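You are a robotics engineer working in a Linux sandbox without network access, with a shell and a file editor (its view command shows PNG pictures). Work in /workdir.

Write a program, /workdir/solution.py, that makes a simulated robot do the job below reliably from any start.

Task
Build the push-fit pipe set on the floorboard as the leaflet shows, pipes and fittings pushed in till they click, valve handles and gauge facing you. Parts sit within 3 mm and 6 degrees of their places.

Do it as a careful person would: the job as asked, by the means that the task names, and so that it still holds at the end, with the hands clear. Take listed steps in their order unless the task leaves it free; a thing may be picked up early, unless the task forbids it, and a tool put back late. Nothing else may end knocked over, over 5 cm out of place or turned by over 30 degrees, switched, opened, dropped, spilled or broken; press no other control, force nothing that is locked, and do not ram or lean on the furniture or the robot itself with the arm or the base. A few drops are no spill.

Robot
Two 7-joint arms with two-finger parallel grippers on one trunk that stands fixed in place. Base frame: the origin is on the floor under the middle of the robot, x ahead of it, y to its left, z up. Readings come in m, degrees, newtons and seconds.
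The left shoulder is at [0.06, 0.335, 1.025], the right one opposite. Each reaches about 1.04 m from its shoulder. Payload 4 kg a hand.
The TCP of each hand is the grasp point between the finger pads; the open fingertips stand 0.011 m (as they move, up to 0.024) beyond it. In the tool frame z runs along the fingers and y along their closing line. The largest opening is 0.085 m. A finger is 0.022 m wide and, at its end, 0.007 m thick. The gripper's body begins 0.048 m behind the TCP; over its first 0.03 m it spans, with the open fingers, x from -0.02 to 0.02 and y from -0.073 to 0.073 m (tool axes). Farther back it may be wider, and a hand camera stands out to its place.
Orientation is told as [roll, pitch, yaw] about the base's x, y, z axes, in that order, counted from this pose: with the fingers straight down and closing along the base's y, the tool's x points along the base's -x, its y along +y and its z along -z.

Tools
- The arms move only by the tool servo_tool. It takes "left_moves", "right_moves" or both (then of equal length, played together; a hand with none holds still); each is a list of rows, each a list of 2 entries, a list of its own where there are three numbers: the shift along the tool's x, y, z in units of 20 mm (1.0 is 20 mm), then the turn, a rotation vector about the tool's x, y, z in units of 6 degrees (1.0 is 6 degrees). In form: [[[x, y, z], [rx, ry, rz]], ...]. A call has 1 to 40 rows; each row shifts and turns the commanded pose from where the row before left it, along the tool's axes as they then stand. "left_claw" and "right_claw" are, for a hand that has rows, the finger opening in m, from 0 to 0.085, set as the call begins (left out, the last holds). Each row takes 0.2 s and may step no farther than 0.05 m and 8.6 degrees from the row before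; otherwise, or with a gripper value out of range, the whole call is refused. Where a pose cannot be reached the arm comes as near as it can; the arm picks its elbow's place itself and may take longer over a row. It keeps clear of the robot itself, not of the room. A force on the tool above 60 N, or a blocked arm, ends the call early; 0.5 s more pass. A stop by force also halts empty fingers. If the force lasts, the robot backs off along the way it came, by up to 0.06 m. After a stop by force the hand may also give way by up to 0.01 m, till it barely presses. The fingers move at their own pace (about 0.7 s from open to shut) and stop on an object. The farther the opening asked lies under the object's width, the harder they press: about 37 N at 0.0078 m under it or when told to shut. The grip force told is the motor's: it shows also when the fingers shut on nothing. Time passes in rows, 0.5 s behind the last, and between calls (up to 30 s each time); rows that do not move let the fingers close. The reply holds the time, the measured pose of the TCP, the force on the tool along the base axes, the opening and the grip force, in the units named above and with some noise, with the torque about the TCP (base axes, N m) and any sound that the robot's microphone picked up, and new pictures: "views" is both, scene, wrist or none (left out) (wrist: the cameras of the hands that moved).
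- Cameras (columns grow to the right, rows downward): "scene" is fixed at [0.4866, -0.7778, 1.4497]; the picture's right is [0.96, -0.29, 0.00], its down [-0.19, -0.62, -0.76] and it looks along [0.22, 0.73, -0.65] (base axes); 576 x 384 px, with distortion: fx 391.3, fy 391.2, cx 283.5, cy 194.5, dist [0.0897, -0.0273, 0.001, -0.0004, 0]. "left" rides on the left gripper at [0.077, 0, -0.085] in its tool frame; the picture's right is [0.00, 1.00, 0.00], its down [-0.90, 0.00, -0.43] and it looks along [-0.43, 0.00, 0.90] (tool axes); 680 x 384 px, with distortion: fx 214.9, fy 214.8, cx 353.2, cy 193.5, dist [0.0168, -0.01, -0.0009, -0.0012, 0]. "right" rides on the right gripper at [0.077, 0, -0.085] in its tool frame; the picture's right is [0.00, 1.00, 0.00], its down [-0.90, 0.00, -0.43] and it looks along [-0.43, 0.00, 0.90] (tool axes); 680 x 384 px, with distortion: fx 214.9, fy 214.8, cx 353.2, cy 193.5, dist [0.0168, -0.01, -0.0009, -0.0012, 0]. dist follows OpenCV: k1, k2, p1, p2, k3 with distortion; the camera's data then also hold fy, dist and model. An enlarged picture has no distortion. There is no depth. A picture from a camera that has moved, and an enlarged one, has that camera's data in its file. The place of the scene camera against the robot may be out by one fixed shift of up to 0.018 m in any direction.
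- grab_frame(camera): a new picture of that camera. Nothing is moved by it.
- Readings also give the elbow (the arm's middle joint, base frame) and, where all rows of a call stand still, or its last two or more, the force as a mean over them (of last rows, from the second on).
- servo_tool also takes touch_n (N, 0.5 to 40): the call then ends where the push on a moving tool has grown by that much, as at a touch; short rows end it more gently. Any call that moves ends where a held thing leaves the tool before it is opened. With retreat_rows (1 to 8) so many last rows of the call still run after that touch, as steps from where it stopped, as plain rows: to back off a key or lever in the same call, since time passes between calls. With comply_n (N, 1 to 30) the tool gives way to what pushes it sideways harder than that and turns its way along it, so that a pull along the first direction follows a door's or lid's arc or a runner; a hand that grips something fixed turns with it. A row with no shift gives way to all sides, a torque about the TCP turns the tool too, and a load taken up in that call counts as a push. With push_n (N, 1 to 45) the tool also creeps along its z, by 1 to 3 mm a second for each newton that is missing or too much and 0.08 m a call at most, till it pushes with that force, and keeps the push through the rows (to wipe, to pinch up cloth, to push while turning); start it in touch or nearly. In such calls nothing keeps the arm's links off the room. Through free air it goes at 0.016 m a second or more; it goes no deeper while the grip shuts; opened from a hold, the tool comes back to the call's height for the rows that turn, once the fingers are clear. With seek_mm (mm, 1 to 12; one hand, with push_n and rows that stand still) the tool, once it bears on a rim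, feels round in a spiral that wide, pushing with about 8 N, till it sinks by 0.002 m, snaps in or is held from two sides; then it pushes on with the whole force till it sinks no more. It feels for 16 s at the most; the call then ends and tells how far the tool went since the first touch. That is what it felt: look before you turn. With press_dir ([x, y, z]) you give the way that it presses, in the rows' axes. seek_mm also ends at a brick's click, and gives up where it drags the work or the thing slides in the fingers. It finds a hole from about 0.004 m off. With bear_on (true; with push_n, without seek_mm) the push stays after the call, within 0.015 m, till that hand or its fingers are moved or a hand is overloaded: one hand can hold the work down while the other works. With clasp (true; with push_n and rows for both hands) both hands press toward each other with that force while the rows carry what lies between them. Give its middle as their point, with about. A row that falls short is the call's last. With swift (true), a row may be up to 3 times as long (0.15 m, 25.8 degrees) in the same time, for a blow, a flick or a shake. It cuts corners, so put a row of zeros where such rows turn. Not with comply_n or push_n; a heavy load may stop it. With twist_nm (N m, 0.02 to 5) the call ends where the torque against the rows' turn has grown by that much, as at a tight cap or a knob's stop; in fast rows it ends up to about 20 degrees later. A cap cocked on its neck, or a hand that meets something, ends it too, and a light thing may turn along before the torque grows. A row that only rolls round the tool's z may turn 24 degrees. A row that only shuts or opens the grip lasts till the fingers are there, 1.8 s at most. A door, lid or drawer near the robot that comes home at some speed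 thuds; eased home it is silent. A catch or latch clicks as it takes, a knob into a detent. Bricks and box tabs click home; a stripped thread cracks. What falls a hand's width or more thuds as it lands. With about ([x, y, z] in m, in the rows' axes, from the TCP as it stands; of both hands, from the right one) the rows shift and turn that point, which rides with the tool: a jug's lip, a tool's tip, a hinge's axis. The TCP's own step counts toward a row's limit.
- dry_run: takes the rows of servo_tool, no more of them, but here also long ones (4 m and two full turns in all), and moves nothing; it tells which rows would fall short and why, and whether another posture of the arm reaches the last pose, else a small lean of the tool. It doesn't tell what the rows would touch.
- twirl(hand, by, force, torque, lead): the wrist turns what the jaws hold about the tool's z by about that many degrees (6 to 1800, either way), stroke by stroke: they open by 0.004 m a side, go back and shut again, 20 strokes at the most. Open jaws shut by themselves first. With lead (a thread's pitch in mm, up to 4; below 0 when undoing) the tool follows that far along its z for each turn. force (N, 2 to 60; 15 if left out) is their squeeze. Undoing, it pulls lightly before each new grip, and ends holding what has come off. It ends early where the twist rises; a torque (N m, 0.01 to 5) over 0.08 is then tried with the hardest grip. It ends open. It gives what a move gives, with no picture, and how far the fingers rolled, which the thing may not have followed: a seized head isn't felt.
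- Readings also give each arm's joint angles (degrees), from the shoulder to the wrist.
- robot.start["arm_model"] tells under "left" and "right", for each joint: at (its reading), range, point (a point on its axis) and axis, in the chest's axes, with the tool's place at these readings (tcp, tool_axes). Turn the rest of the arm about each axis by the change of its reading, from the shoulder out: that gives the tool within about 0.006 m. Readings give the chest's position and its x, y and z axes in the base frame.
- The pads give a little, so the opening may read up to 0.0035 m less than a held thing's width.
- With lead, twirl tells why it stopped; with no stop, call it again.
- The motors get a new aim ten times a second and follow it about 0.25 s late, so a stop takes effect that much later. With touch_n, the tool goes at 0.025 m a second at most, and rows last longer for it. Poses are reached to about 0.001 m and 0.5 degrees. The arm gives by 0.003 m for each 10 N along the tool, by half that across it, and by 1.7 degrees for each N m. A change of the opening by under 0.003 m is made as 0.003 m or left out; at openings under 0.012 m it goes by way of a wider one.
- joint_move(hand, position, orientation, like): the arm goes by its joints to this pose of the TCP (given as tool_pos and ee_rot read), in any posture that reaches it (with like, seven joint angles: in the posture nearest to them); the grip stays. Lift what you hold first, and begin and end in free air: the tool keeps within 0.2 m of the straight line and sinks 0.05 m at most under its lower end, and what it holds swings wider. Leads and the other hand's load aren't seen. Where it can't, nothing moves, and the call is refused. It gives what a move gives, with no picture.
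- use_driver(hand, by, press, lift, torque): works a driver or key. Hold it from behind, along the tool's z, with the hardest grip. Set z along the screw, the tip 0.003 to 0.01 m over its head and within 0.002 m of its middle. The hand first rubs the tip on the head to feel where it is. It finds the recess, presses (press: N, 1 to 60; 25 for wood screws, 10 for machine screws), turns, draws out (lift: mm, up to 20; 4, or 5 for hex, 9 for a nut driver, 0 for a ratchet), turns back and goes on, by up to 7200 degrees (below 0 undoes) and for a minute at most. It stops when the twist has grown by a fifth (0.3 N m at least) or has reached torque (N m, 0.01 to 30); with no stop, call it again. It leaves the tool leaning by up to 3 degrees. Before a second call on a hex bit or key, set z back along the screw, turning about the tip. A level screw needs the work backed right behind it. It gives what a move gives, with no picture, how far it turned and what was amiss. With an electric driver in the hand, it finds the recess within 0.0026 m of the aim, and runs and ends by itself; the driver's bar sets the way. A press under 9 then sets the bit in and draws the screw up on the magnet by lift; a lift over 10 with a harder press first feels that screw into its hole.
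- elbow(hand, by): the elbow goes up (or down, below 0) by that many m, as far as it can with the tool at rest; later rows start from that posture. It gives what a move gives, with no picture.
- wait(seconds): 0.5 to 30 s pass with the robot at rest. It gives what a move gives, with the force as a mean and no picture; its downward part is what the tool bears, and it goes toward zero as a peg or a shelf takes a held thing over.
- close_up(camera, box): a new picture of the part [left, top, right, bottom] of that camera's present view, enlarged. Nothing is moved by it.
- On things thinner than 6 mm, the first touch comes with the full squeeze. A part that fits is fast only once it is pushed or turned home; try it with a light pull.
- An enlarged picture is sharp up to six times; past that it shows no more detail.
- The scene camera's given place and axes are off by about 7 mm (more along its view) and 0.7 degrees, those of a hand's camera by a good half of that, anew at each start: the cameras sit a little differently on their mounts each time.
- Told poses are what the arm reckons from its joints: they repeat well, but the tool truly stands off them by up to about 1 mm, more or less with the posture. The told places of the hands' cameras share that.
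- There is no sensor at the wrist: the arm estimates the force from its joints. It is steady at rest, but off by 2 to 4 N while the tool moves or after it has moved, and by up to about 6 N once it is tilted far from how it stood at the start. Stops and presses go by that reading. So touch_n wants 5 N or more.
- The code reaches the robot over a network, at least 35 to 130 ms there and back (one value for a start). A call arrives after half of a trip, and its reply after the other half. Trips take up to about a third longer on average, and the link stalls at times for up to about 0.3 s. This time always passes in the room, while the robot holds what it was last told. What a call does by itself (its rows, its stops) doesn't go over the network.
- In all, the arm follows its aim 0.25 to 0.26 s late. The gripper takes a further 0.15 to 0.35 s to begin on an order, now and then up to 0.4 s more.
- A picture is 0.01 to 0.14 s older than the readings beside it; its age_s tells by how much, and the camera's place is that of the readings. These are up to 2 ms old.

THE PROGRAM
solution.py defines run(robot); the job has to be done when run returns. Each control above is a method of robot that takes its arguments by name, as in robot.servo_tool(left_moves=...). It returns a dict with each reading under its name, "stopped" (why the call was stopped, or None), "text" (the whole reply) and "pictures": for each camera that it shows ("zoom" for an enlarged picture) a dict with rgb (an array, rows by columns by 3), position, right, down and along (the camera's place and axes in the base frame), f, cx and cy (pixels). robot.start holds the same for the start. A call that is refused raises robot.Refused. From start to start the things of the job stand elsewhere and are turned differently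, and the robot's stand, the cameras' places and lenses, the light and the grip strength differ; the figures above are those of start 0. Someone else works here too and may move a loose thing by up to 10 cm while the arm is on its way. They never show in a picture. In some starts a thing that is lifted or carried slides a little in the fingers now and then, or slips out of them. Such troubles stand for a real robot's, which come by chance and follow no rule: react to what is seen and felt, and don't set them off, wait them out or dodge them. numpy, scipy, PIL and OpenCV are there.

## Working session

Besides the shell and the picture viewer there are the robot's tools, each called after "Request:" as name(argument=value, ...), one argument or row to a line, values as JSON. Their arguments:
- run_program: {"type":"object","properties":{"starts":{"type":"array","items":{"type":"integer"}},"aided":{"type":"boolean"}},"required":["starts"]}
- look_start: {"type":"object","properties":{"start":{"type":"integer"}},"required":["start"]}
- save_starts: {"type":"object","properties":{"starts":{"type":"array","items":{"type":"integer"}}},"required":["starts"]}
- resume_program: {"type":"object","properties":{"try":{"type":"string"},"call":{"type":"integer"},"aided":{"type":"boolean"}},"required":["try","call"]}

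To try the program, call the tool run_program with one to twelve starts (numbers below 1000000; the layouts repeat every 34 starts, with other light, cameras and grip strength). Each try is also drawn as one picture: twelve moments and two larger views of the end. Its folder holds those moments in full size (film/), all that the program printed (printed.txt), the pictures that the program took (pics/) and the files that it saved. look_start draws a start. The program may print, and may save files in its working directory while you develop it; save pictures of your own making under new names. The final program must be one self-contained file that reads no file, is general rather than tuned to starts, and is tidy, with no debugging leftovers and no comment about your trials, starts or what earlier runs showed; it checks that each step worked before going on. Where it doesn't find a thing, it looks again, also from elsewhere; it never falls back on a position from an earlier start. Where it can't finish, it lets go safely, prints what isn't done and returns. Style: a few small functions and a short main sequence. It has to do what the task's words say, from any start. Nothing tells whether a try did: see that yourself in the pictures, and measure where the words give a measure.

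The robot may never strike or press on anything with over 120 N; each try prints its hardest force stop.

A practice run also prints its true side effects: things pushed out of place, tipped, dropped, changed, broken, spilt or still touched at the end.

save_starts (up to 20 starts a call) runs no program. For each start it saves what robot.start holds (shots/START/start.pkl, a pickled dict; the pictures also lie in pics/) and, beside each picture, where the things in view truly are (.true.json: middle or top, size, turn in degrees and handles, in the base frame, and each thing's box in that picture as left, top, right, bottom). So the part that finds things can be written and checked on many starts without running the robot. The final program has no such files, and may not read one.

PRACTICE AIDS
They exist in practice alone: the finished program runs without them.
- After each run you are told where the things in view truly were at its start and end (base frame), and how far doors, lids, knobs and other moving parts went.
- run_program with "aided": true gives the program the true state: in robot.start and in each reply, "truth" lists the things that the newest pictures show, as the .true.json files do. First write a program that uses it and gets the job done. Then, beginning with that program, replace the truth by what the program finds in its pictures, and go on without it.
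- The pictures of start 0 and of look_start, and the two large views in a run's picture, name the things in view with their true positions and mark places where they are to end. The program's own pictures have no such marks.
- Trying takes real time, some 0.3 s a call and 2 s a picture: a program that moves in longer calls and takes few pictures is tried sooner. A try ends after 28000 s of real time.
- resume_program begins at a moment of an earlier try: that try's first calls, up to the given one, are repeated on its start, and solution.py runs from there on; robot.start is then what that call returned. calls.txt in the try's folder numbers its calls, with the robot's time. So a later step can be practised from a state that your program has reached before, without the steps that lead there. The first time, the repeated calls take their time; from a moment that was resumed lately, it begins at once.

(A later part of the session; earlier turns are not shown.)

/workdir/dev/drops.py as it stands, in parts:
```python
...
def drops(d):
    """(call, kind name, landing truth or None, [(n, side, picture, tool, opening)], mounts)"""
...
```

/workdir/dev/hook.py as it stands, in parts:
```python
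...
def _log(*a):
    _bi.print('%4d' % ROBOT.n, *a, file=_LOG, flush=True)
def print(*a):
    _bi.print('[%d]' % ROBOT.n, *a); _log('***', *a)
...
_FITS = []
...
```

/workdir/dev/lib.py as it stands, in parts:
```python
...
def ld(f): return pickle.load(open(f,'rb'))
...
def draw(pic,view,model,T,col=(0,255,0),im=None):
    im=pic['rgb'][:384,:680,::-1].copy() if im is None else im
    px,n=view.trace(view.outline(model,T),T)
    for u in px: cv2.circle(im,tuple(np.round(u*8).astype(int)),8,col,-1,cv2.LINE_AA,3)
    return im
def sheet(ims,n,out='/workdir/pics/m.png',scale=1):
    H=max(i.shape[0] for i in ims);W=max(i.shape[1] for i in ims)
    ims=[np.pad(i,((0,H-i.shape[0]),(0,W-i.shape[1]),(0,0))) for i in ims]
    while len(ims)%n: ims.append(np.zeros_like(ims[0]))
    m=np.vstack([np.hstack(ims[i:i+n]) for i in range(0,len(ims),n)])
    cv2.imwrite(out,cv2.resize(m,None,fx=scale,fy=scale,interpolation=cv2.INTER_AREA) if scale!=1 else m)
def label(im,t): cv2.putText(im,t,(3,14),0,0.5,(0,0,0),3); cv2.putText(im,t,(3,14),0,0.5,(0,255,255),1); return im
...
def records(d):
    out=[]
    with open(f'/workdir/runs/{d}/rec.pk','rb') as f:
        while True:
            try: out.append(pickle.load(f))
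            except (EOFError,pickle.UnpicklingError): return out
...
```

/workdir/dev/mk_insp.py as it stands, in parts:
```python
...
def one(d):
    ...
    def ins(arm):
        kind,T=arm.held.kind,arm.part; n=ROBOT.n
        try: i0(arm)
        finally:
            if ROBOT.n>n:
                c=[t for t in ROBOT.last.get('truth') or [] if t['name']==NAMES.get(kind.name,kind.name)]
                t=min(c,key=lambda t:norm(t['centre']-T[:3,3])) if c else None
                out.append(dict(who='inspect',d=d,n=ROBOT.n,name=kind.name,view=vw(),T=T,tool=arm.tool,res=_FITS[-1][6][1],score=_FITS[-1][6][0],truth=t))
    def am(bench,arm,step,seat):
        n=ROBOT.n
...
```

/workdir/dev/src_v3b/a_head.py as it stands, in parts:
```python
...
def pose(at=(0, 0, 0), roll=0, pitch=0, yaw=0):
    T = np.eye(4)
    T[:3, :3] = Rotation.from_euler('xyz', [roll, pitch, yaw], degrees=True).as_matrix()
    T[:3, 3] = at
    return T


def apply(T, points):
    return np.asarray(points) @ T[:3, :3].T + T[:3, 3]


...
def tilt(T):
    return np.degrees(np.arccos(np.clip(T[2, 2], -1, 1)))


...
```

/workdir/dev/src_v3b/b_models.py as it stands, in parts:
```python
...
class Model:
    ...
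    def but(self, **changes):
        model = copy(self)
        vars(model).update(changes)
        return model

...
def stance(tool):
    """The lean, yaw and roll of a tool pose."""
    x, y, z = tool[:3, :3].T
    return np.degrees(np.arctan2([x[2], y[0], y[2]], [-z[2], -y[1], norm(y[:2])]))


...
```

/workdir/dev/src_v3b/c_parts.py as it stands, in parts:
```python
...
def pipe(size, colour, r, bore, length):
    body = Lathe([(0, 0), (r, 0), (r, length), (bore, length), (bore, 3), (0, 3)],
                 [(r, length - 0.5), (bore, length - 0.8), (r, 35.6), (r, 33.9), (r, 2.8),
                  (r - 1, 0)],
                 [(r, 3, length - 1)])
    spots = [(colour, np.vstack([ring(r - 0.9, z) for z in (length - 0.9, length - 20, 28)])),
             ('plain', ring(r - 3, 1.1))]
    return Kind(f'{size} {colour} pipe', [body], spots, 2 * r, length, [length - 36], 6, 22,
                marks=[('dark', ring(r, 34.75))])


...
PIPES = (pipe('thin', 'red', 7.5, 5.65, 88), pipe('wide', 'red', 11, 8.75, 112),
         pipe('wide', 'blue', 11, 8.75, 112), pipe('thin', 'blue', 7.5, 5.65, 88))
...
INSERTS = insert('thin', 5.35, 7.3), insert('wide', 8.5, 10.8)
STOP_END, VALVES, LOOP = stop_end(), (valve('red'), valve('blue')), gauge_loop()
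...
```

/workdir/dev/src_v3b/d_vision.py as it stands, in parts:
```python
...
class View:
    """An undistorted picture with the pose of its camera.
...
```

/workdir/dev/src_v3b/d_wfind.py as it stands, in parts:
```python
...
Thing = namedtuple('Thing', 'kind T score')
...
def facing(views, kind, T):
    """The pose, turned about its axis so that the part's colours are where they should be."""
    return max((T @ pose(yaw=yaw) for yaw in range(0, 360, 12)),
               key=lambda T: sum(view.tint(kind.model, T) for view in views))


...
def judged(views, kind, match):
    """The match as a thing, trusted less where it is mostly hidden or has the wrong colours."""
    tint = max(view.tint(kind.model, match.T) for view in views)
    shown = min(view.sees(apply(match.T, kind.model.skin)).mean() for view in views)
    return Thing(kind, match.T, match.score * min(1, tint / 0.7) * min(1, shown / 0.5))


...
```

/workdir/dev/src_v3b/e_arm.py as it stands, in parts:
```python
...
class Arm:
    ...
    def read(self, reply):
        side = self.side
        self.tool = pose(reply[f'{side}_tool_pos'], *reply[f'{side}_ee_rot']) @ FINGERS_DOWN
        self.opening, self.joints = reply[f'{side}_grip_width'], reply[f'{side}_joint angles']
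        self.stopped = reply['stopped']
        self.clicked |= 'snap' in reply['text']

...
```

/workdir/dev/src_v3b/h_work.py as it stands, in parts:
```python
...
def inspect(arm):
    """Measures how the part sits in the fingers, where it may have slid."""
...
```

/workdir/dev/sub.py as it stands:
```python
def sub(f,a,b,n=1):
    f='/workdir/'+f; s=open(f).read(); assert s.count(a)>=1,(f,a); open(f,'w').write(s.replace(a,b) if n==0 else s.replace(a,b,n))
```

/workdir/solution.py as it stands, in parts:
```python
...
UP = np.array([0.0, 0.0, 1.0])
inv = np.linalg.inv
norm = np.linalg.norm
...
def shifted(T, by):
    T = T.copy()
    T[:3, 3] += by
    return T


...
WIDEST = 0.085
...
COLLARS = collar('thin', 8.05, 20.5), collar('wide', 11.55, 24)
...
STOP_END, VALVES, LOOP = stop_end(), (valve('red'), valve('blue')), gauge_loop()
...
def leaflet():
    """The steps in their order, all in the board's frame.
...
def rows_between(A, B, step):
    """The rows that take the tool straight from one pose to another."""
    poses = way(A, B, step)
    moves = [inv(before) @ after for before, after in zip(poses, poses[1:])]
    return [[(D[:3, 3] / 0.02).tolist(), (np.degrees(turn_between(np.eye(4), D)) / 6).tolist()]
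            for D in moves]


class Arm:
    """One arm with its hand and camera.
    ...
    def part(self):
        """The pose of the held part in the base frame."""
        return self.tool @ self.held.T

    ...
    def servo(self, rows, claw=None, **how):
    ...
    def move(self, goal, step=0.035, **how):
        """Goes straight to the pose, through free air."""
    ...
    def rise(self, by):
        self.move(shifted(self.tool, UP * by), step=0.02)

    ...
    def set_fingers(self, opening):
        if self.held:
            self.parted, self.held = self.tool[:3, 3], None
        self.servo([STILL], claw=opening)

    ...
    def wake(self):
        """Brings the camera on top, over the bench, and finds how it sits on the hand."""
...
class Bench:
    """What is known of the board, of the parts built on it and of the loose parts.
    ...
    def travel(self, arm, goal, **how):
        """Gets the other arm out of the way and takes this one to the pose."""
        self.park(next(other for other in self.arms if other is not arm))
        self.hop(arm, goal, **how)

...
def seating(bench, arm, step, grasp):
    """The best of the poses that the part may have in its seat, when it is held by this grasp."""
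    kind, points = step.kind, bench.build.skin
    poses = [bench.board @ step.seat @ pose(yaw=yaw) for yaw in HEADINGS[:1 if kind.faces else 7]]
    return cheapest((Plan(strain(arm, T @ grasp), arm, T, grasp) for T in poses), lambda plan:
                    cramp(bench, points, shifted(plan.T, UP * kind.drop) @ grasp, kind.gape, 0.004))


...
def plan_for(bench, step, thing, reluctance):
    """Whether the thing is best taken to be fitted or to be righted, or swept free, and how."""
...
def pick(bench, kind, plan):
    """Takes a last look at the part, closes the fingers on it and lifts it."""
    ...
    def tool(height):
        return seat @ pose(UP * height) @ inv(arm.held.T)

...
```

```bash
cd /workdir && sed -n '/thin red pipe slipped/,+22p' runs/031_start75/log.txt | cut -c1-150; cat dev/mk_ex.py; grep -n "valve" runs/03[01]*/log.txt runs/028*/log.txt | grep "examine" | grep -v "examine  0.[0-4]" | wc -l
```

```text
  43 *** the thin red pipe slipped out of the fingers
  51    examine  0.90 thin red pipe seed [718. 221. 767.] at [733. 222. 772.] tilt 100 TRUE off [-0. -1.  0.] tilt 101 yaw 81
  51 thin red pipe at [733. 222. 772.] score 0.90 tilt 100: left RESCUE cost 20.5 l60 y8 r-0
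  54    pick     0.87 d[-0.6 -0.  -0.1] r[-0.  0.  0.]
  56    feel short 0.8  F[-1.4  1.3 -4.4] 
  57    fingers 14.8
  58    set down at [683. 449. 741.] tilt 0 l-40 y-90 r-0
  62    inspect  0.00 d[-5786.3   167.   -274.9] r[-0. -0.  0.]
  62 *** the left hand does not see the thin red pipe clearly in its fingers
  64    feel short 3.4  F[-0.9 -0.2  3.4] foot[683.6 449.5 740.6]
  65    fingers 27.6
  74    examine  0.87 thin red pipe seed [685. 449. 788.] at [684. 450. 784.] tilt 0 TRUE off [ 1. -0. -0.] tilt 0 yaw 57
  74 thin red pipe at [684. 450. 784.] score 0.87 tilt 0: left direct cost 0.8 l25 y-7 r0
  76    pick     0.85 d[-0.2  0.5  1. ] r[-0. -0. -0.]
  78    feel short 1.4  F[-2.5  1.3 -3.3] 
  79    fingers 14.8
  83    inspect  0.71 d[ 0.  -0.   0.3] r[0.2 0.1 0. ]
  84    aim      0.94 d[-0.2 -0.2 -0.4] r[-0.   0.  -0.1]
  86    inspect  0.76 d[ 0.  0. -0.] r[-0.  -0.1 -0. ]
  88    feel short 5.0  F[-0.5  1.3  3.7] foot[704.9  87.1 765.7]
  90    press clicks 1 F[ 2.7 -0.7  3.2] foot[705.8  87.5 764.6] 
  91    fingers 27.6
  93    settle   0.88 d[-0.1  0.2  0.4] r[0. 0. 0.]
"""collects the examine cases of runs into one pickle: python mk_ex.py out.pk run..."""
exec(open('/workdir/dev/replay.py').read())
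import io,re
from multiprocessing import Pool
def one(d):
    cv2.setNumThreads(1)
    def main(robot):
        arms=[Arm(robot,s) for s in ('left','right')]
        for a in arms: a.wake()
        return Bench(arms,leaflet())
    b=replay(d,log=io.StringIO(),main=main); arms={a.side:a for a in b.arms}
    L={n:(s,p,tool,op,tr) for n,s,p,tool,op,tr,box in looks(d)}; ns=sorted(L); out=[]
    for line in open(f'/workdir/runs/{d}/log.txt'):
        m=re.match(r' *(\d+) +examine +([\d.]+) (.*) seed \[(.*?)\] at',line)
        if not m: continue
        n=int(m[1]); vs=[]
        for i in (ns[ns.index(n)-1],n):
            s,p,tool,op,tr=L[i]; a=arms[s]
            vs.append(({**p,'rgb':cv2.imencode('.png',p['rgb'])[1]},tool@a.mount,[(tool,hand_boxes(op)),*a.screens],a.wood))
        seed=np.array(m[4].split(),float)*MM
        ts=[t for t in (L[n][4] or [])+(L[ns[ns.index(n)-1]][4] or []) if KINDS[t['name']].name==m[3] and norm(np.array(t['centre'])[:2]-seed[:2])<0.06]
        out.append(dict(d=d,n=n,name=m[3],seed=seed,score=float(m[2]),views=vs,truth=min(ts,key=lambda t:norm(t['centre']-seed),default=None)))
    return out
if __name__=='__main__':
    with Pool(2) as p: R=sum(p.map(one,sys.argv[2:],1),[])
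    pickle.dump(R,open(sys.argv[1],'wb')); print(len(R))
61
```

```bash
cd /workdir && cat > /tmp/e.py <<'E'
exec(open('/workdir/dev/sub.py').read())
sub('src/d_wfind.py','''    """The pose, turned about its axis so that the part's colours are where they should be."""
    return max((T @ pose(yaw=yaw) for yaw in range(0, 360, 12)),
               key=lambda T: sum(view.tint(kind.model, T) for view in views))
''','''    """A valve's pose, turned so that its handle is where its colour shows, or else under it."""
    return max((T @ pose(yaw=yaw) for yaw in range(0, 360, 12)),
               key=lambda T: sum(view.tint(kind.model, T) for view in views) + 0.1 * T[2, 0])
''')
sub('src/d_wfind.py','''    tint = max(view.tint(kind.model, match.T) for view in views)
''','''    face_down = match.T[2, 0] > 0.97
    tint = max(view.tint(kind.model.but(needs=1) if face_down else kind.model, match.T)
               for view in views)
''')
E
python3 /tmp/e.py; sleep 420; cat /tmp/mk1.log
```

```text
the pipe set is built
the left hand did not get the thin blue pipe in
the left hand did not get the thin blue pipe in
the left hand did not get the thin blue pipe in
the thin blue pipe slipped out of the fingers
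the thin blue pipe could not be fitted
not fitted: thin blue pipe, thin collar, wide collar, wide collar, thin collar, thin insert, wide insert, wide insert, thin insert, stop end, stop end, red valve, blue valve, gauge loop
the pipe set is built
the left hand did not get the wide blue pipe in
the pipe set is built
the pipe set is built
the pipe set is built
```

```bash
cd /workdir && cat > dev/drop4.py <<'E'


# where do parts end that fall from different routes?
import random as _random
_N = {'thin collar': 'thin pipe collar', 'wide collar': 'wide pipe collar', 'thin insert': 'thin pipe insert', 'wide insert': 'wide pipe insert', 'stop end': 'push-fit stop end',
      'red valve': 'red service valve', 'blue valve': 'blue service valve'}
CONDS = {'now': (0.66, 0.896, 0), 'low': (0.615, 0.758, 0), 'rise': (0.615, 0.85, 1), 'mid': (0.64, 0.816, 0)}
def _run(robot):
    rnd = _random.Random(int(abs(robot.start['left_tool_pos'][0] * 1e4 + robot.start['right_tool_pos'][1] * 1e5)))
    arms, steps = [Arm(robot, side) for side in ('left', 'right')], leaflet()
    for arm in arms:
        arm.wake()
    bench = Bench(arms, steps); out = []
    things = [t for t in bench.loose if t.kind not in COLLARS and t.kind is not LOOP and t.score > 0.5]
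    things.sort(key=lambda t: [s.kind for s in steps].index(t.kind))
    for thing in things:
        step = next(s for s in steps if s.kind is thing.kind)
        try:
            plan = plan_for(bench, step, thing, 99)
            if plan.aim != 'fit': continue
            arm = plan.arm; pick(bench, thing.kind, plan)
            for attempt in range(20):
                cond = rnd.choice(list(CONDS)); x, z, up = CONDS[cond]; y = rnd.uniform(-0.08, 0.02) + 0.09 * arm.outward * (not up)
                others = [t for t in robot.last['truth'] if t['foot_top_z'][0] < 0.77 and t['centre'][2] > 0.7 and norm(np.array(t['centre']) - arm.part[:3, 3]) > 0.06]
                if not any(abs(t['centre'][0] - x) < 0.05 and -0.05 - 0.17 * (not up) < (t['centre'][1] - y) * arm.outward < 0.05 and t['foot_top_z'][1] > z - 0.003 for t in others): break
            R = seating(bench, arm, step, inv(arm.held.T)).T
            goal = shifted(R, np.array([x, y, z]) - R[:3, 3]) @ inv(arm.held.T)
            bench.travel(arm, shifted(goal, UP * max(0, 0.9 - z)))
            arm.move(goal)
            name = _N.get(thing.kind.name, thing.kind.name); get = lambda: [t for t in robot.last.get('truth') or [] if t['name'] == name]
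            rest = sorted(get(), key=lambda t: norm(np.array(t['centre']) - arm.part[:3, 3]))[1:]
            arm.held = None
            end = shifted(goal, UP * 0.08 if up else (0, -0.14 * arm.outward, 0.012))
            arm.servo(rows_between(arm.tool, end, 0.02 if up else 0.036), claw=WIDEST)
            arm.rise(0.98 - arm.tool[2, 3]); robot.wait(seconds=2)
            new = [t for t in get() if not any(norm(np.array(t['centre']) - o['centre']) < 0.004 for o in rest)]
            t = min(new, key=lambda t: norm(np.array(t['centre'][:2]) - (x, y))) if new else None
            out.append((thing.kind.name, cond, x, y, arm.outward, t)); _pk.dump(out, open('drops.pk', 'wb'))
            _log('FALL', thing.kind.name, cond, x, round(y, 3), t and t['centre'])
        except Trouble as t:
            _log('trouble', t)
            for a in arms:
                a.set_fingers(WIDEST); a.rise(max(0.01, 0.98 - a.tool[2, 3]))
E
cat src/*.py dev/hook.py dev/drop4.py > solution.py; cat /tmp/mk1.log | tail -3
```

```text
the red valve slipped out of the fingers
the red valve could not be fitted
not fitted: red valve, blue valve, gauge loop
```

Request:
run_program(
  starts=[68,69,70,71,72,74,77,78,79,80],
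  aided=true,
)

```text
start 68: the program ran to its end; ended at 565 s after 186 calls; force stops 0; side effects: pf insert on the floor; pf valve red on the floor; pf valve blue on the floor; pf insert on the floor; picture: runs/032_start68/film.png
truly, at the start (base frame, m): thin pipe collar middle [0.705, 0.357, 0.745], turned -92.0 degrees; thin pipe insert middle [0.642, 0.267, 0.762], turned -90.0 degrees; wide pipe collar middle [0.597, -0.189, 0.745], turned -73.0 degrees; wide pipe insert middle [0.698, 0.197, 0.762], turned -90.0 degrees; wide pipe collar middle [0.57, 0.299, 0.745], turned -97.0 degrees; wide pipe insert middle [0.698, 0.267, 0.762], turned -90.0 degrees; thin pipe collar middle [0.662, -0.389, 0.745], turned -92.0 degrees; thin pipe insert middle [0.642, 0.197, 0.762], turned -90.0 degrees; thin red pipe middle [0.775, 0.225, 0.79], turned -90.0 degrees; push-fit stop end middle [0.773, -0.465, 0.755], turned -100.0 degrees; wide red pipe middle [0.835, 0.315, 0.802], turned -90.0 degrees; red service valve middle [0.74, -0.365, 0.776], turned -108.0 degrees; wide blue pipe middle [0.835, 0.225, 0.802], turned -90.0 degrees; blue service valve middle [0.698, -0.215, 0.776], turned -123.0 degrees; thin blue pipe middle [0.775, 0.315, 0.79], turned -90.0 degrees; push-fit stop end middle [0.734, -0.302, 0.755], turned -88.0 degrees
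truly, at the end (base frame, m): thin pipe collar middle [0.705, 0.357, 0.745], turned -92.0 degrees; thin pipe insert middle [0.577, 0.085, 0.746], turned 148.0 degrees; wide pipe collar middle [0.601, -0.2, 0.745], turned -67.0 degrees; wide pipe insert middle [0.33, 0.266, 0.014], turned -77.0 degrees; wide pipe collar middle [0.57, 0.299, 0.745], turned -97.0 degrees; wide pipe insert middle [0.594, 0.03, 0.75], turned 44.0 degrees; thin pipe collar middle [0.662, -0.389, 0.745], turned -92.0 degrees; thin pipe insert middle [0.662, -0.01, 0.006], turned -102.0 degrees; thin red pipe middle [0.545, 0.048, 0.747], turned 163.0 degrees; push-fit stop end middle [0.572, -0.33, 0.754], turned 105.0 degrees; wide red pipe middle [0.549, -0.006, 0.751], turned 96.0 degrees; red service valve middle [0.406, 0.151, 0.015], turned 88.0 degrees; wide blue pipe middle [0.677, -0.076, 0.751], turned -1.0 degrees; blue service valve middle [0.258, -0.127, 0.015], turned -90.0 degrees; thin blue pipe middle [0.659, -0.11, 0.747], turned -1.0 degrees; push-fit stop end middle [0.62, 0.031, 0.754], turned 32.0 degrees
[186] cpu 175 s

start 69: the simulator could not run this start; take another

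start 70: the simulator could not run this start; take another

start 71: the program ran to its end; ended at 417 s after 185 calls; force stops 0; side effects: pf insert on the floor; pf valve blue on the floor; pf pipe on the floor; picture: runs/032_start71/film.png
truly, at the start (base frame, m): thin pipe collar middle [0.58, 0.281, 0.745], turned -114.0 degrees; thin pipe insert middle [0.642, 0.267, 0.762], turned -90.0 degrees; wide pipe collar middle [0.564, -0.185, 0.745], turned -77.0 degrees; wide pipe insert middle [0.698, 0.197, 0.762], turned -90.0 degrees; wide pipe collar middle [0.757, 0.394, 0.745], turned -88.0 degrees; wide pipe insert middle [0.698, 0.267, 0.762], turned -90.0 degrees; thin pipe collar middle [0.641, -0.273, 0.745], turned -58.0 degrees; thin pipe insert middle [0.642, 0.197, 0.762], turned -90.0 degrees; thin red pipe middle [0.775, 0.225, 0.79], turned -90.0 degrees; push-fit stop end middle [0.559, -0.303, 0.755], turned -117.0 degrees; wide red pipe middle [0.835, 0.315, 0.802], turned -90.0 degrees; red service valve middle [0.827, -0.216, 0.776], turned -78.0 degrees; wide blue pipe middle [0.835, 0.225, 0.802], turned -90.0 degrees; blue service valve middle [0.728, -0.278, 0.776], turned -109.0 degrees; thin blue pipe middle [0.775, 0.315, 0.79], turned -90.0 degrees; push-fit stop end middle [0.662, -0.408, 0.755], turned -119.0 degrees
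truly, at the end (base frame, m): thin pipe collar middle [0.58, 0.281, 0.745], turned -114.0 degrees; thin pipe insert middle [0.62, 0.013, 0.746], turned 23.0 degrees; wide pipe collar middle [0.564, -0.185, 0.745], turned -77.0 degrees; wide pipe insert middle [0.44, 0.295, 0.014], turned 140.0 degrees; wide pipe collar middle [0.757, 0.394, 0.745], turned -88.0 degrees; wide pipe insert middle [0.564, 0.02, 0.75], turned 136.0 degrees; thin pipe collar middle [0.641, -0.273, 0.745], turned -58.0 degrees; thin pipe insert middle [0.598, 0.011, 0.746], turned 88.0 degrees; thin red pipe middle [0.643, 0.007, 0.747], turned -167.0 degrees; push-fit stop end middle [0.678, -0.153, 0.754], turned 18.0 degrees; wide red pipe middle [0.597, -0.001, 0.759], turned 118.0 degrees; red service valve middle [0.566, -0.082, 0.755], turned -83.0 degrees; wide blue pipe middle [0.603, 0.146, 0.751], turned -124.0 degrees; blue service valve middle [0.249, 0.183, 0.015], turned -59.0 degrees; thin blue pipe middle [0.4, -0.116, 0.008], turned -61.0 degrees; push-fit stop end middle [0.638, -0.188, 0.754], turned -166.0 degrees
[185] cpu 158 s

start 72: the simulator could not run this start; take another

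start 74: the simulator could not run this start; take another

start 77: the program ran to its end; ended at 566 s after 180 calls; force stops 0; side effects: pf insert on the floor; pf insert on the floor; picture: runs/032_start77/film.png
truly, at the start (base frame, m): thin pipe collar middle [0.736, 0.38, 0.745], turned -109.0 degrees; thin pipe insert middle [0.642, 0.267, 0.762], turned -90.0 degrees; wide pipe collar middle [0.677, -0.238, 0.745], turned -85.0 degrees; wide pipe insert middle [0.698, 0.197, 0.762], turned -90.0 degrees; wide pipe collar middle [0.577, 0.311, 0.745], turned -91.0 degrees; wide pipe insert middle [0.698, 0.267, 0.762], turned -90.0 degrees; thin pipe collar middle [0.606, -0.238, 0.745], turned -118.0 degrees; thin pipe insert middle [0.642, 0.197, 0.762], turned -90.0 degrees; thin red pipe middle [0.775, 0.225, 0.79], turned -90.0 degrees; push-fit stop end middle [0.562, -0.403, 0.755], turned -59.0 degrees; wide red pipe middle [0.835, 0.315, 0.802], turned -90.0 degrees; red service valve middle [0.758, -0.336, 0.776], turned -85.0 degrees; wide blue pipe middle [0.835, 0.225, 0.802], turned -90.0 degrees; blue service valve middle [0.63, -0.132, 0.776], turned -82.0 degrees; thin blue pipe middle [0.775, 0.315, 0.79], turned -90.0 degrees; push-fit stop end middle [0.68, -0.395, 0.755], turned -61.0 degrees
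truly, at the end (base frame, m): thin pipe collar middle [0.736, 0.38, 0.745], turned -109.0 degrees; thin pipe insert middle [0.686, -0.104, 0.746], turned -161.0 degrees; wide pipe collar middle [0.677, -0.238, 0.745], turned -85.0 degrees; wide pipe insert middle [0.148, 0.255, 0.01], turned -152.0 degrees; wide pipe collar middle [0.577, 0.311, 0.745], turned -91.0 degrees; wide pipe insert middle [0.569, 0.04, 0.75], turned 94.0 degrees; thin pipe collar middle [0.606, -0.238, 0.745], turned -118.0 degrees; thin pipe insert middle [0.782, -0.349, 0.006], turned 60.0 degrees; thin red pipe middle [0.579, -0.122, 0.748], turned -24.0 degrees; push-fit stop end middle [0.602, 0.032, 0.755], turned -126.0 degrees; wide red pipe middle [0.603, 0.106, 0.751], turned 81.0 degrees; red service valve middle [0.549, -0.005, 0.764], turned -112.0 degrees; wide blue pipe middle [0.633, -0.092, 0.782], turned -21.0 degrees; blue service valve middle [0.63, -0.132, 0.776], turned -83.0 degrees; thin blue pipe middle [0.592, 0.069, 0.748], turned -82.0 degrees; push-fit stop end middle [0.538, -0.043, 0.755], turned -26.0 degrees
[180] cpu 182 s

start 78: the simulator could not run this start; take another

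start 79: the program ran to its end; ended at 518 s after 185 calls; force stops 0; side effects: pf pipe on the floor; pf pipe on the floor; picture: runs/032_start79/film.png
truly, at the start (base frame, m): thin pipe collar middle [0.667, 0.321, 0.745], turned -115.0 degrees; thin pipe insert middle [0.642, 0.267, 0.762], turned -90.0 degrees; wide pipe collar middle [0.562, -0.225, 0.745], turned -101.0 degrees; wide pipe insert middle [0.698, 0.197, 0.762], turned -90.0 degrees; wide pipe collar middle [0.584, 0.238, 0.745], turned -83.0 degrees; wide pipe insert middle [0.698, 0.267, 0.762], turned -90.0 degrees; thin pipe collar middle [0.637, -0.217, 0.745], turned -90.0 degrees; thin pipe insert middle [0.642, 0.197, 0.762], turned -90.0 degrees; thin red pipe middle [0.775, 0.225, 0.79], turned -90.0 degrees; push-fit stop end middle [0.672, -0.41, 0.755], turned -69.0 degrees; wide red pipe middle [0.835, 0.315, 0.802], turned -90.0 degrees; red service valve middle [0.725, -0.318, 0.776], turned -97.0 degrees; wide blue pipe middle [0.835, 0.225, 0.802], turned -90.0 degrees; blue service valve middle [0.778, -0.168, 0.776], turned -107.0 degrees; thin blue pipe middle [0.775, 0.315, 0.79], turned -90.0 degrees; push-fit stop end middle [0.723, -0.467, 0.755], turned -123.0 degrees
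truly, at the end (base frame, m): thin pipe collar middle [0.667, 0.321, 0.745], turned -115.0 degrees; thin pipe insert middle [0.701, -0.05, 0.746], turned 121.0 degrees; wide pipe collar middle [0.562, -0.225, 0.745], turned -101.0 degrees; wide pipe insert middle [0.673, -0.093, 0.75], turned -148.0 degrees; wide pipe collar middle [0.584, 0.238, 0.745], turned -83.0 degrees; wide pipe insert middle [0.563, 0.049, 0.75], turned -70.0 degrees; thin pipe collar middle [0.637, -0.217, 0.745], turned -90.0 degrees; thin pipe insert middle [0.653, -0.079, 0.746], turned -27.0 degrees; thin red pipe middle [0.597, 0.334, 0.008], turned -50.0 degrees; push-fit stop end middle [0.671, 0.018, 0.754], turned 1.0 degrees; wide red pipe middle [0.517, -0.154, 0.751], turned 71.0 degrees; red service valve middle [0.586, -0.081, 0.755], turned -66.0 degrees; wide blue pipe middle [0.531, -0.013, 0.751], turned -76.0 degrees; blue service valve middle [0.639, 0.034, 0.76], turned 12.0 degrees; thin blue pipe middle [0.467, 0.123, 0.008], turned 162.0 degrees; push-fit stop end middle [0.676, 0.053, 0.754], turned -118.0 degrees
[185] cpu 190 s

start 80: the program ran to its end; ended at 419 s after 186 calls; force stops 0; side effects: none; picture: runs/032_start80/film.png
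truly, at the start (base frame, m): thin pipe collar middle [0.763, 0.394, 0.745], turned -112.0 degrees; thin pipe insert middle [0.642, 0.267, 0.762], turned -90.0 degrees; wide pipe collar middle [0.665, -0.25, 0.745], turned -92.0 degrees; wide pipe insert middle [0.698, 0.197, 0.762], turned -90.0 degrees; wide pipe collar middle [0.623, 0.316, 0.745], turned -96.0 degrees; wide pipe insert middle [0.698, 0.267, 0.762], turned -90.0 degrees; thin pipe collar middle [0.579, -0.25, 0.745], turned -98.0 degrees; thin pipe insert middle [0.642, 0.197, 0.762], turned -90.0 degrees; thin red pipe middle [0.775, 0.225, 0.79], turned -90.0 degrees; push-fit stop end middle [0.569, -0.374, 0.755], turned -97.0 degrees; wide red pipe middle [0.835, 0.315, 0.802], turned -90.0 degrees; red service valve middle [0.751, -0.349, 0.776], turned -123.0 degrees; wide blue pipe middle [0.835, 0.225, 0.802], turned -90.0 degrees; blue service valve middle [0.784, -0.239, 0.776], turned -91.0 degrees; thin blue pipe middle [0.775, 0.315, 0.79], turned -90.0 degrees; push-fit stop end middle [0.656, -0.411, 0.755], turned -124.0 degrees
truly, at the end (base frame, m): thin pipe collar middle [0.763, 0.394, 0.745], turned -112.0 degrees; thin pipe insert middle [0.623, -0.19, 0.746], turned 28.0 degrees; wide pipe collar middle [0.665, -0.25, 0.745], turned -92.0 degrees; wide pipe insert middle [0.647, 0.095, 0.75], turned -111.0 degrees; wide pipe collar middle [0.623, 0.316, 0.745], turned -96.0 degrees; wide pipe insert middle [0.669, 0.0, 0.75], turned -89.0 degrees; thin pipe collar middle [0.579, -0.25, 0.745], turned -98.0 degrees; thin pipe insert middle [0.677, 0.068, 0.746], turned -117.0 degrees; thin red pipe middle [0.556, -0.077, 0.748], turned 173.0 degrees; push-fit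 stop end middle [0.569, -0.014, 0.755], turned -90.0 degrees; wide red pipe middle [0.587, 0.188, 0.751], turned 55.0 degrees; red service valve middle [0.593, 0.138, 0.755], turned 50.0 degrees; wide blue pipe middle [0.661, -0.14, 0.751], turned 151.0 degrees; blue service valve middle [0.511, 0.014, 0.753], turned 59.0 degrees; thin blue pipe middle [0.657, -0.061, 0.748], turned 178.0 degrees; push-fit stop end middle [0.624, -0.073, 0.755], turned -173.0 degrees
[186] cpu 172 s
```

```bash
cd /workdir; cat /tmp/mk1.log | tail -3; free -g | head -2; ls runs | grep ^032; ls runs/032_start69 2>/dev/null; cat > dev/t21.py <<'E'
exec(open('/workdir/dev/lib.py').read())
E=[e for pat in sys.argv[1:] for f in sorted(glob.glob(f'/workdir/runs/{pat}*/drops.pk')) for e in ld(f)]
for c in dict.fromkeys(e[1] for e in E):
    print(c)
    for name,cond,x,y,o,t in sorted(E,key=lambda e:e[0].split()[-1]):
        if cond==c: print('  %-14s'%name,'None' if not t else '%s d %s %s'%(np.round(np.array(t['centre'])*1000),np.round((np.array(t['centre'][:2])-(x,y))*(1000,-1000*o)),'FLOOR' if t['centre'][2]<0.5 else 'UNDER' if t['centre'][0]>0.66 and t['centre'][2]<0.78 and abs(t['centre'][1]+0.03)<0.165 else ''))
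E
python3 dev/t21.py 032
```

```text
the blue valve could not be fitted
not fitted: blue valve, gauge loop
the pipe set is built
               total        used        free      shared  buff/cache   available
Mem:               3           0           3           0           0           3
032_start68
032_start69
032_start70
032_start71
032_start72
032_start74
032_start77
032_start78
032_start79
032_start80
log.txt
pics
printed.txt
rec.pk
solution.py
mid
  stop end       [ 678. -153.  754.] d [ 38. -62.] UNDER
  stop end       [650.  29. 754.] d [ 10. 134.] 
  thin insert    [598.   8. 746.] d [-42.  46.] 
  thin insert    [638.  -1. 746.] d [-2. 25.] 
  wide insert    [599. -19. 750.] d [-41. 101.] 
  wide insert    [630.  26. 749.] d [-10.  61.] 
  wide insert    [616.  54. 750.] d [-24. -20.] 
  thin red pipe  [625.  24. 748.] d [-15.  86.] 
  wide blue pipe [ 614. -119.  751.] d [-26. 136.] 
  thin red pipe  [611. -15. 748.] d [-29. 101.] 
  wide blue pipe [564. -62. 751.] d [-76. 127.] 
  wide red pipe  [607. 124. 751.] d [-33. -34.] 
  thin blue pipe [641. -58. 748.] d [  1. 118.] 
  blue valve     [ 258. -127.   15.] d [-382.   -9.] FLOOR
  red valve      [566. -82. 755.] d [-74.  32.] 
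now
  stop end       [ 593. -125.  754.] d [-67.  14.] 
  stop end       [676.  47. 754.] d [ 16. 173.] UNDER
  stop end       [576. -17. 755.] d [-84.  56.] 
  thin insert    [662. -10.   6.] d [ 2. 95.] FLOOR
  thin insert    [604.  -4. 746.] d [-56.  79.] 
  wide insert    [440. 295.  14.] d [-220. -189.] FLOOR
  thin insert    [ 782. -349.    6.] d [122. 384.] FLOOR
  wide insert    [148. 255.  10.] d [-512. -152.] FLOOR
  thin insert    [650.  13. 746.] d [-10.  68.] 
  wide red pipe  [561. -64. 751.] d [-99.  94.] 
  thin blue pipe [ 635. -108.  748.] d [-25. 142.] 
  wide red pipe  [607. -33. 760.] d [-53.  67.] 
  wide blue pipe [603. 106. 751.] d [-57. -12.] 
  wide red pipe  [578. -80. 751.] d [-82. 104.] 
  wide red pipe  [596.  62. 751.] d [-64.  30.] 
  thin blue pipe [614. -26. 748.] d [-46.  65.] 
  red valve      [406. 151.  15.] d [-254.  294.] FLOOR
  blue valve     [249. 183.  15.] d [-411.  256.] FLOOR
  red valve      [586. -80. 755.] d [-74.  84.] 
  red valve      [593. 138. 755.] d [-67. 284.] 
rise
  stop end       [607.  23. 754.] d [-8. 24.] 
  stop end       [ 638. -188.  754.] d [  23. -169.] 
  stop end       [602.  32. 755.] d [-13.  73.] 
  stop end       [593. -32. 755.] d [-22.  16.] 
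  stop end       [617. -18. 755.] d [ 2. -7.] 
  wide insert    [330. 266.  14.] d [-285. -345.] FLOOR
  wide insert    [581.  10. 750.] d [-34. -36.] 
  thin insert    [619.  12. 746.] d [  4. -26.] 
  wide insert    [573.  11. 749.] d [-42. -11.] 
  thin insert    [624. -44. 746.] d [  9. -22.] 
  wide insert    [592. -20. 750.] d [-23.  10.] 
  thin insert    [620. -70. 754.] d [ 5. -6.] 
  wide insert    [591. -94. 750.] d [-24.  73.] 
  thin insert    [604. -62. 746.] d [-11.  10.] 
  wide blue pipe [665. -76. 751.] d [50. 62.] UNDER
  thin blue pipe [ 582. -129.  753.] d [-33.  89.] 
  thin red pipe  [ 579. -122.  748.] d [-36.  79.] 
  wide blue pipe [634. -92. 782.] d [19. 32.] 
  wide red pipe  [ 517. -154.  751.] d [-98.  96.] 
  thin blue pipe [574. -25. 748.] d [-41.  18.] 
  wide blue pipe [ 660. -139.  751.] d [45. 97.] 
  red valve      [549.  -5. 764.] d [-66.  19.] 
  blue valve     [639.  34. 760.] d [24. 76.] 
  blue valve     [511.  14. 753.] d [-104.    6.] 
low
  thin red pipe  [624.   5. 748.] d [ 9. 85.] 
  thin red pipe  [614. -22. 748.] d [ -1. 101.] 
  thin red pipe  [602. -45. 748.] d [-13.  89.] 
  thin red pipe  [599. -78. 748.] d [-16.  95.] 
```

View /workdir/runs/032_start80/film.png

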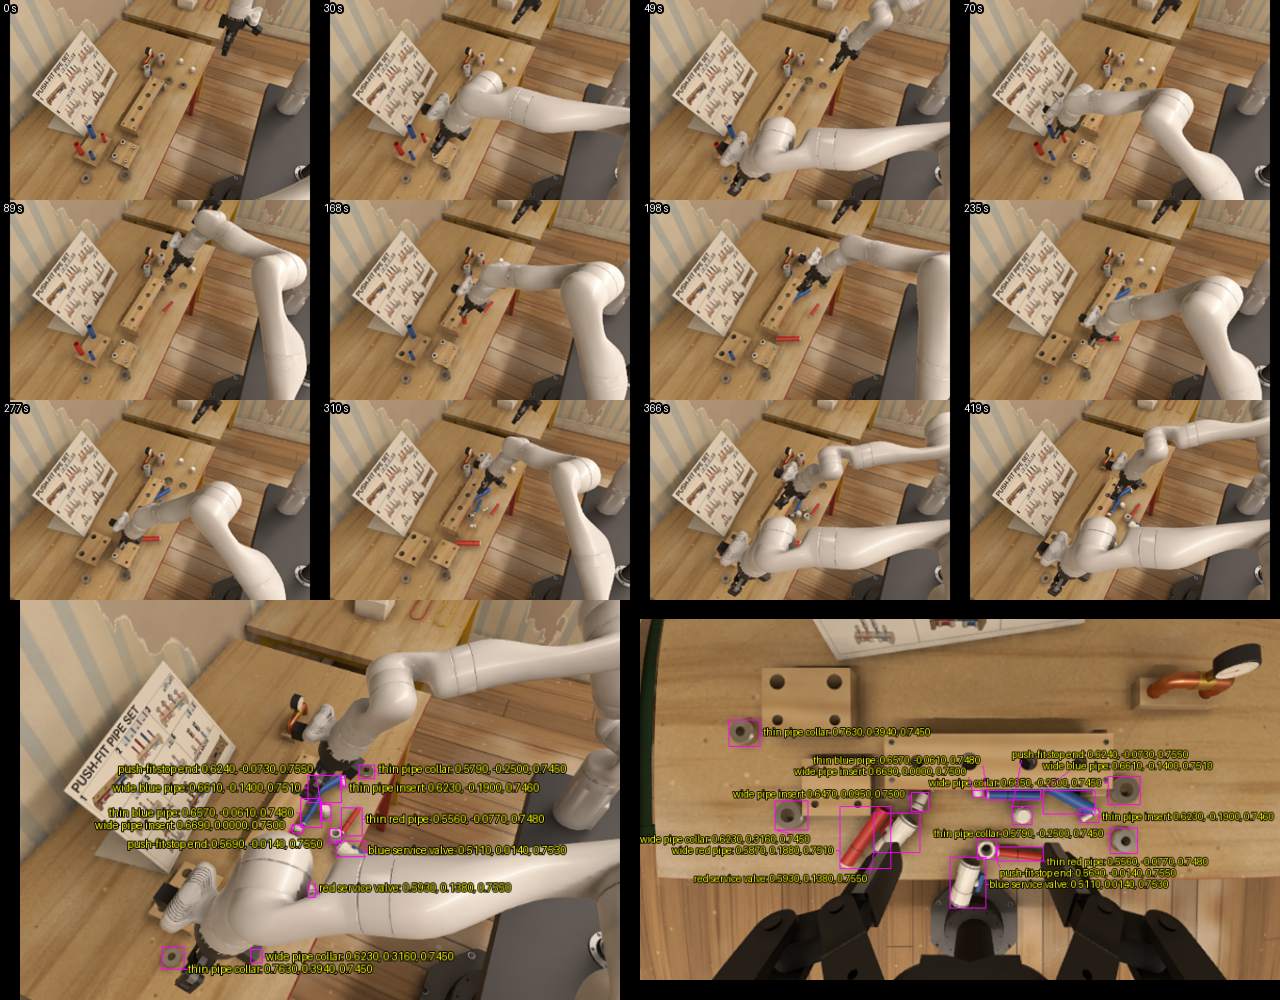

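```bash
cd /workdir && pgrep -af mk_insp; pkill -f mk_insp; ls -la dev/insp031.pk; rm -rf runs/032_start{69,70,72,74,78}; python3 - <<'E'
exec(open('/workdir/dev/sub.py').read())
sub('dev/mk_insp.py',"truth=t))\n","truth=t)); _FITS.clear()\n")
E
timeout 570 env SRC=/workdir/dev/src_v3b OMP_NUM_THREADS=1 OPENBLAS_NUM_THREADS=1 python3 dev/mk_insp.py dev/insp031.pk 031_start68 031_start69 031_start70 031_start71 031_start72 031_start74 031_start76 031_start77 | tail -3
```

```text
the gauge loop slipped out of the fingers
the pipe set is built
400ls: cannot access 'dev/insp031.pk': No such file or directory
```

```bash
cd /workdir && cat > dev/t22.py <<'E'
"""who moves what"""
exec(open('/workdir/dev/lib.py').read())
for d in sys.argv[1:]:
    R=records(d); last={}
    log=open(f'/workdir/runs/{d}/log.txt').read().splitlines()
    prev=None
    for n,(name,k,r) in enumerate(R):
        if 'left_tool_pos' not in r: continue
        T=[t for t in r.get('truth') or []]
        hands=[np.array(r[s+'_tool_pos']) for s in ('left','right')]
        if prev:
            for t in T:
                c=np.array(t['centre']); old=[o for o in prev if o['name']==t['name']]
                if old and len(old)==sum(x['name']==t['name'] for x in T) and min(norm(c-o['centre']) for o in old)>0.02 and c[2]<0.78 and t.get('tilt')==0:
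                    o=[o for o in old if min(norm(np.array(x['centre'])-o['centre']) for x in T if x['name']==t['name'])>0.02]
                    if o and abs(o[0]['centre'][2]-c[2])<0.002:
                        print(d,n,t['name'],o[0]['centre'],c,'hand',min(hands,key=lambda h:norm(h-c)),'|',[l for l in log if ' direct ' in l and int(l.split()[0])<=n][-1:][0][:40] if n>36 else '')
        prev=T
E
python3 dev/t22.py $(ls runs | grep -E '^(031|030|028|024)')
```

```text
024_start37 262 thin pipe collar [0.688, -0.493, 0.745] [ 0.611 -0.463  0.745] hand [ 0.686 -0.493  0.803] |  261 thin collar at [ 688. -493.  745.] 
028_start47 299 wide pipe collar [0.575, 0.243, 0.745] [0.575 0.303 0.745] hand [0.568 0.243 0.788] |  298 wide collar at [575. 243. 744.] sco
030_start48 337 push-fit stop end [0.596, -0.271, 0.755] [ 0.565 -0.203  0.755] hand [ 0.591 -0.27   0.813] |  336 stop end at [ 596. -270.  756.] sco
030_start49 209 wide pipe collar [0.571, 0.32, 0.745] [0.548 0.256 0.745] hand [0.564 0.319 0.789] |  208 wide collar at [571. 320. 746.] sco
031_start73 368 push-fit stop end [0.686, -0.328, 0.755] [ 0.621 -0.385  0.755] hand [ 0.681 -0.329  0.811] |  367 stop end at [ 686. -328.  754.] sco
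031_start76 336 push-fit stop end [0.761, -0.465, 0.755] [ 0.75  -0.366  0.755] hand [ 0.756 -0.464  0.811] |  335 stop end at [ 761. -464.  755.] sco
```

```bash
cd /workdir && cat > dev/t23.py <<'E'
"""inspect on collected cases: t23.py cases.pk [filter]"""
exec(open('/workdir/dev/lib.py').read())
from multiprocessing import Pool
K={k.name:k for k in (*PIPES,*COLLARS,*INSERTS,STOP_END,*VALVES,LOOP)}
def mk(v): return View({**v[0],'rgb':cv2.imdecode(v[0]['rgb'],1)},*v[1:])
E=[e for f in sys.argv[1].split(',') for e in ld(f) if e['who']=='inspect' and (len(sys.argv)<3 or any(a in e['name']+' %s:%d'%(e['d'],e['n']) for a in sys.argv[2].split(',')))]
class A:
    def __init__(s,e,T): s.tool,s.v=e['tool'],mk(e['view']); s.held=Thing(K[e['name']],inv(s.tool)@T,1); s.part=T
    def look(s,*a): return s.v
    def balk(s,*a): pass
def one(e):
    cv2.setNumThreads(1); k=K[e['name']]; a=A(e,e['T']); inspect(a); T=a.tool@a.held.T
    D=inv(e['T'])@T; r=np.degrees(Rotation.from_matrix(D[:3,:3]).as_rotvec()); D0=inv(e['T'])@e['res']; r0=np.degrees(Rotation.from_matrix(D0[:3,:3]).as_rotvec())
    t=e['truth']; err=(apply(T,k.middle+([-0.007,0,0] if k in VALVES else 0))-t['centre'])*1000 if t else np.zeros(3)
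    txt='%s %d %-14s l%.0f score %.2f (%.2f) foot %s r %s (old %s %s) tilt %.1f true %s err %s'%(e['d'],e['n'],k.name,stance(a.tool)[0],a.held.score,e['score'],np.round(D[:3,3]*1000,1),np.round(r,1),np.round(D0[:3,3]*1000,1),np.round(r0,1),tilt(T),t and t['tilt'],np.round(err,1))
    return txt,label(draw({'rgb':a.v.rgb},a.v,k.model,T)[:,148:532].copy(),'%s %d %.2f'%(e['d'],e['n'],a.held.score)),r,err,a.held.score,D[:3,3]*1000,r0,D0[:3,3]*1000
if __name__=='__main__':
    with Pool(2) as p: R=p.map(one,E,1)
    B=[r for r in R if len(R)<9 or np.abs(r[2]).max()>1.2 or np.abs(r[3]).max()>2 or r[4]<0.5 or np.abs(r[6]).max()>1.2]
    for r in B: print(r[0])
    print(len(R),'rms turn',np.std([r[2] for r in R],0),'old',np.std([r[6] for r in R],0),'foot',np.std([r[5] for r in R],0),'old',np.std([r[7] for r in R],0),'err',np.std([r[3] for r in R],0),'score %.2f'%np.mean([r[4] for r in R]))
    if B: sheet([r[1] for r in B[:12]],4,scale=0.9)
E
export OMP_NUM_THREADS=1 OPENBLAS_NUM_THREADS=1; python3 dev/t23.py dev/insp031.pk pipe; python3 - <<'E'
exec(open('/workdir/dev/sub.py').read())
sub('src/c_parts.py',"""                  (r - 1, 0)],
""","""                  (r - 1, 0), (bore - 0.1, 3)],
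""")
E
python3 dev/t23.py dev/insp031.pk pipe
```

```text
031_start68 112 thin blue pipe l35 score 0.86 (0.86) foot [-11.7  -0.6   1.9] r [-0.3  7.   0. ] (old [-11.7  -0.6   1.9] [-0.3  7.   0. ]) tilt 6.9 true 1 err [-6.2  0.   1.4]
031_start68 115 thin blue pipe l42 score 0.86 (0.86) foot [ 0.  -0.1 -0. ] r [-0.1 -0.  -0. ] (old [ 0.  -0.1 -0. ] [-0.1 -0.  -0. ]) tilt 0.5 true 8 err [-6.1 -0.2  0.5]
031_start68 121 thin blue pipe l42 score 0.83 (0.83) foot [-0.9 -0.1  0. ] r [-0.1  0.2 -0. ] (old [-0.9 -0.1  0. ] [-0.1  0.2 -0. ]) tilt 0.2 true 8 err [-6.3 -0.2  0.6]
031_start68 124 thin blue pipe l42 score 0.85 (0.85) foot [-0.  -0.   0.1] r [-0.  0. -0.] (old [-0.  -0.   0.1] [-0.  0. -0.]) tilt 0.2 true 8 err [-6.5 -0.6  0.7]
031_start68 130 thin blue pipe l43 score 0.84 (0.84) foot [ 0.1 -0.  -0. ] r [ 0. -0. -0.] (old [ 0.1 -0.  -0. ] [ 0. -0. -0.]) tilt 0.1 true 8 err [-6.1  0.1 -0. ]
031_start68 133 thin blue pipe l42 score 0.84 (0.84) foot [-0.1 -0.   0. ] r [-0.  0.  0.] (old [-0.1 -0.   0. ] [-0.  0.  0.]) tilt 0.4 true 8 err [-6.6 -0.8  0.1]
031_start71 122 thin blue pipe l45 score 0.89 (0.89) foot [ 3.  -0.   0.7] r [-0.1 -2.  -0. ] (old [ 3.  -0.   0.7] [-0.1 -2.  -0. ]) tilt 1.8 true 0 err [0.8 0.2 0.1]
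031_start76 151 thin blue pipe l35 score 0.80 (0.80) foot [1.3 0.2 0.8] r [ 0.2 -2.2  0. ] (old [1.3 0.2 0.8] [ 0.2 -2.2  0. ]) tilt 2.0 true 2 err [-0.  -0.1  0.6]
71 rms turn [0.148 0.94  0.   ] old [0.148 0.94  0.   ] foot [1.533 0.209 0.392] old [1.533 0.209 0.392] err [1.796 0.502 0.473] score 0.80
031_start68 112 thin blue pipe l35 score 0.85 (0.86) foot [0.7 0.3 1.5] r [ 0.2 -1.1  0. ] (old [-11.7  -0.6   1.9] [-0.3  7.   0. ]) tilt 1.3 true 1 err [-0.1  0.4  1.3]
031_start68 115 thin blue pipe l42 score 0.71 (0.86) foot [-0.1  0.  -0. ] r [ 0.   0.1 -0. ] (old [ 0.  -0.1 -0. ] [-0.1 -0.  -0. ]) tilt 0.5 true 8 err [-6.2 -0.2  0.5]
031_start68 121 thin blue pipe l42 score 0.69 (0.83) foot [-0.9 -0.   0. ] r [-0.1  0.2  0. ] (old [-0.9 -0.1  0. ] [-0.1  0.2 -0. ]) tilt 0.2 true 8 err [-6.3 -0.2  0.6]
031_start68 124 thin blue pipe l42 score 0.70 (0.85) foot [-0.1 -0.   0.1] r [-0.  0. -0.] (old [-0.  -0.   0.1] [-0.  0. -0.]) tilt 0.2 true 8 err [-6.5 -0.5  0.7]
031_start68 130 thin blue pipe l43 score 0.70 (0.84) foot [ 0.1  0.  -0. ] r [ 0. -0. -0.] (old [ 0.1 -0.  -0. ] [ 0. -0. -0.]) tilt 0.1 true 8 err [-6.1  0.1 -0. ]
031_start68 133 thin blue pipe l42 score 0.71 (0.84) foot [-0.1  0.   0. ] r [0.  0.1 0. ] (old [-0.1 -0.   0. ] [-0.  0.  0.]) tilt 0.4 true 8 err [-6.6 -0.8  0.1]
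031_start71 122 thin blue pipe l45 score 0.85 (0.89) foot [-0.  -0.2  0.9] r [-0.2 -0.  -0. ] (old [ 3.  -0.   0.7] [-0.1 -2.  -0. ]) tilt 0.4 true 0 err [-0.7  0.1  0.4]
031_start71 125 thin blue pipe l43 score 0.83 (0.91) foot [-2.8 -0.3  0.3] r [-0.2  1.8  0. ] (old [-0.1 -0.2  0.1] [-0.1  0.1  0. ]) tilt 2.0 true 2 err [-0.2 -0.5  0.5]
031_start76 151 thin blue pipe l35 score 0.46 (0.80) foot [-0.1 -0.1  0.2] r [-0.2 -0.1  0. ] (old [1.3 0.2 0.8] [ 0.2 -2.2  0. ]) tilt 0.4 true 2 err [ 0.2 -0.   0. ]
71 rms turn [0.157 0.356 0.   ] old [0.148 0.94  0.   ] foot [0.611 0.216 0.364] old [1.533 0.209 0.392] err [1.65  0.485 0.467] score 0.78
```

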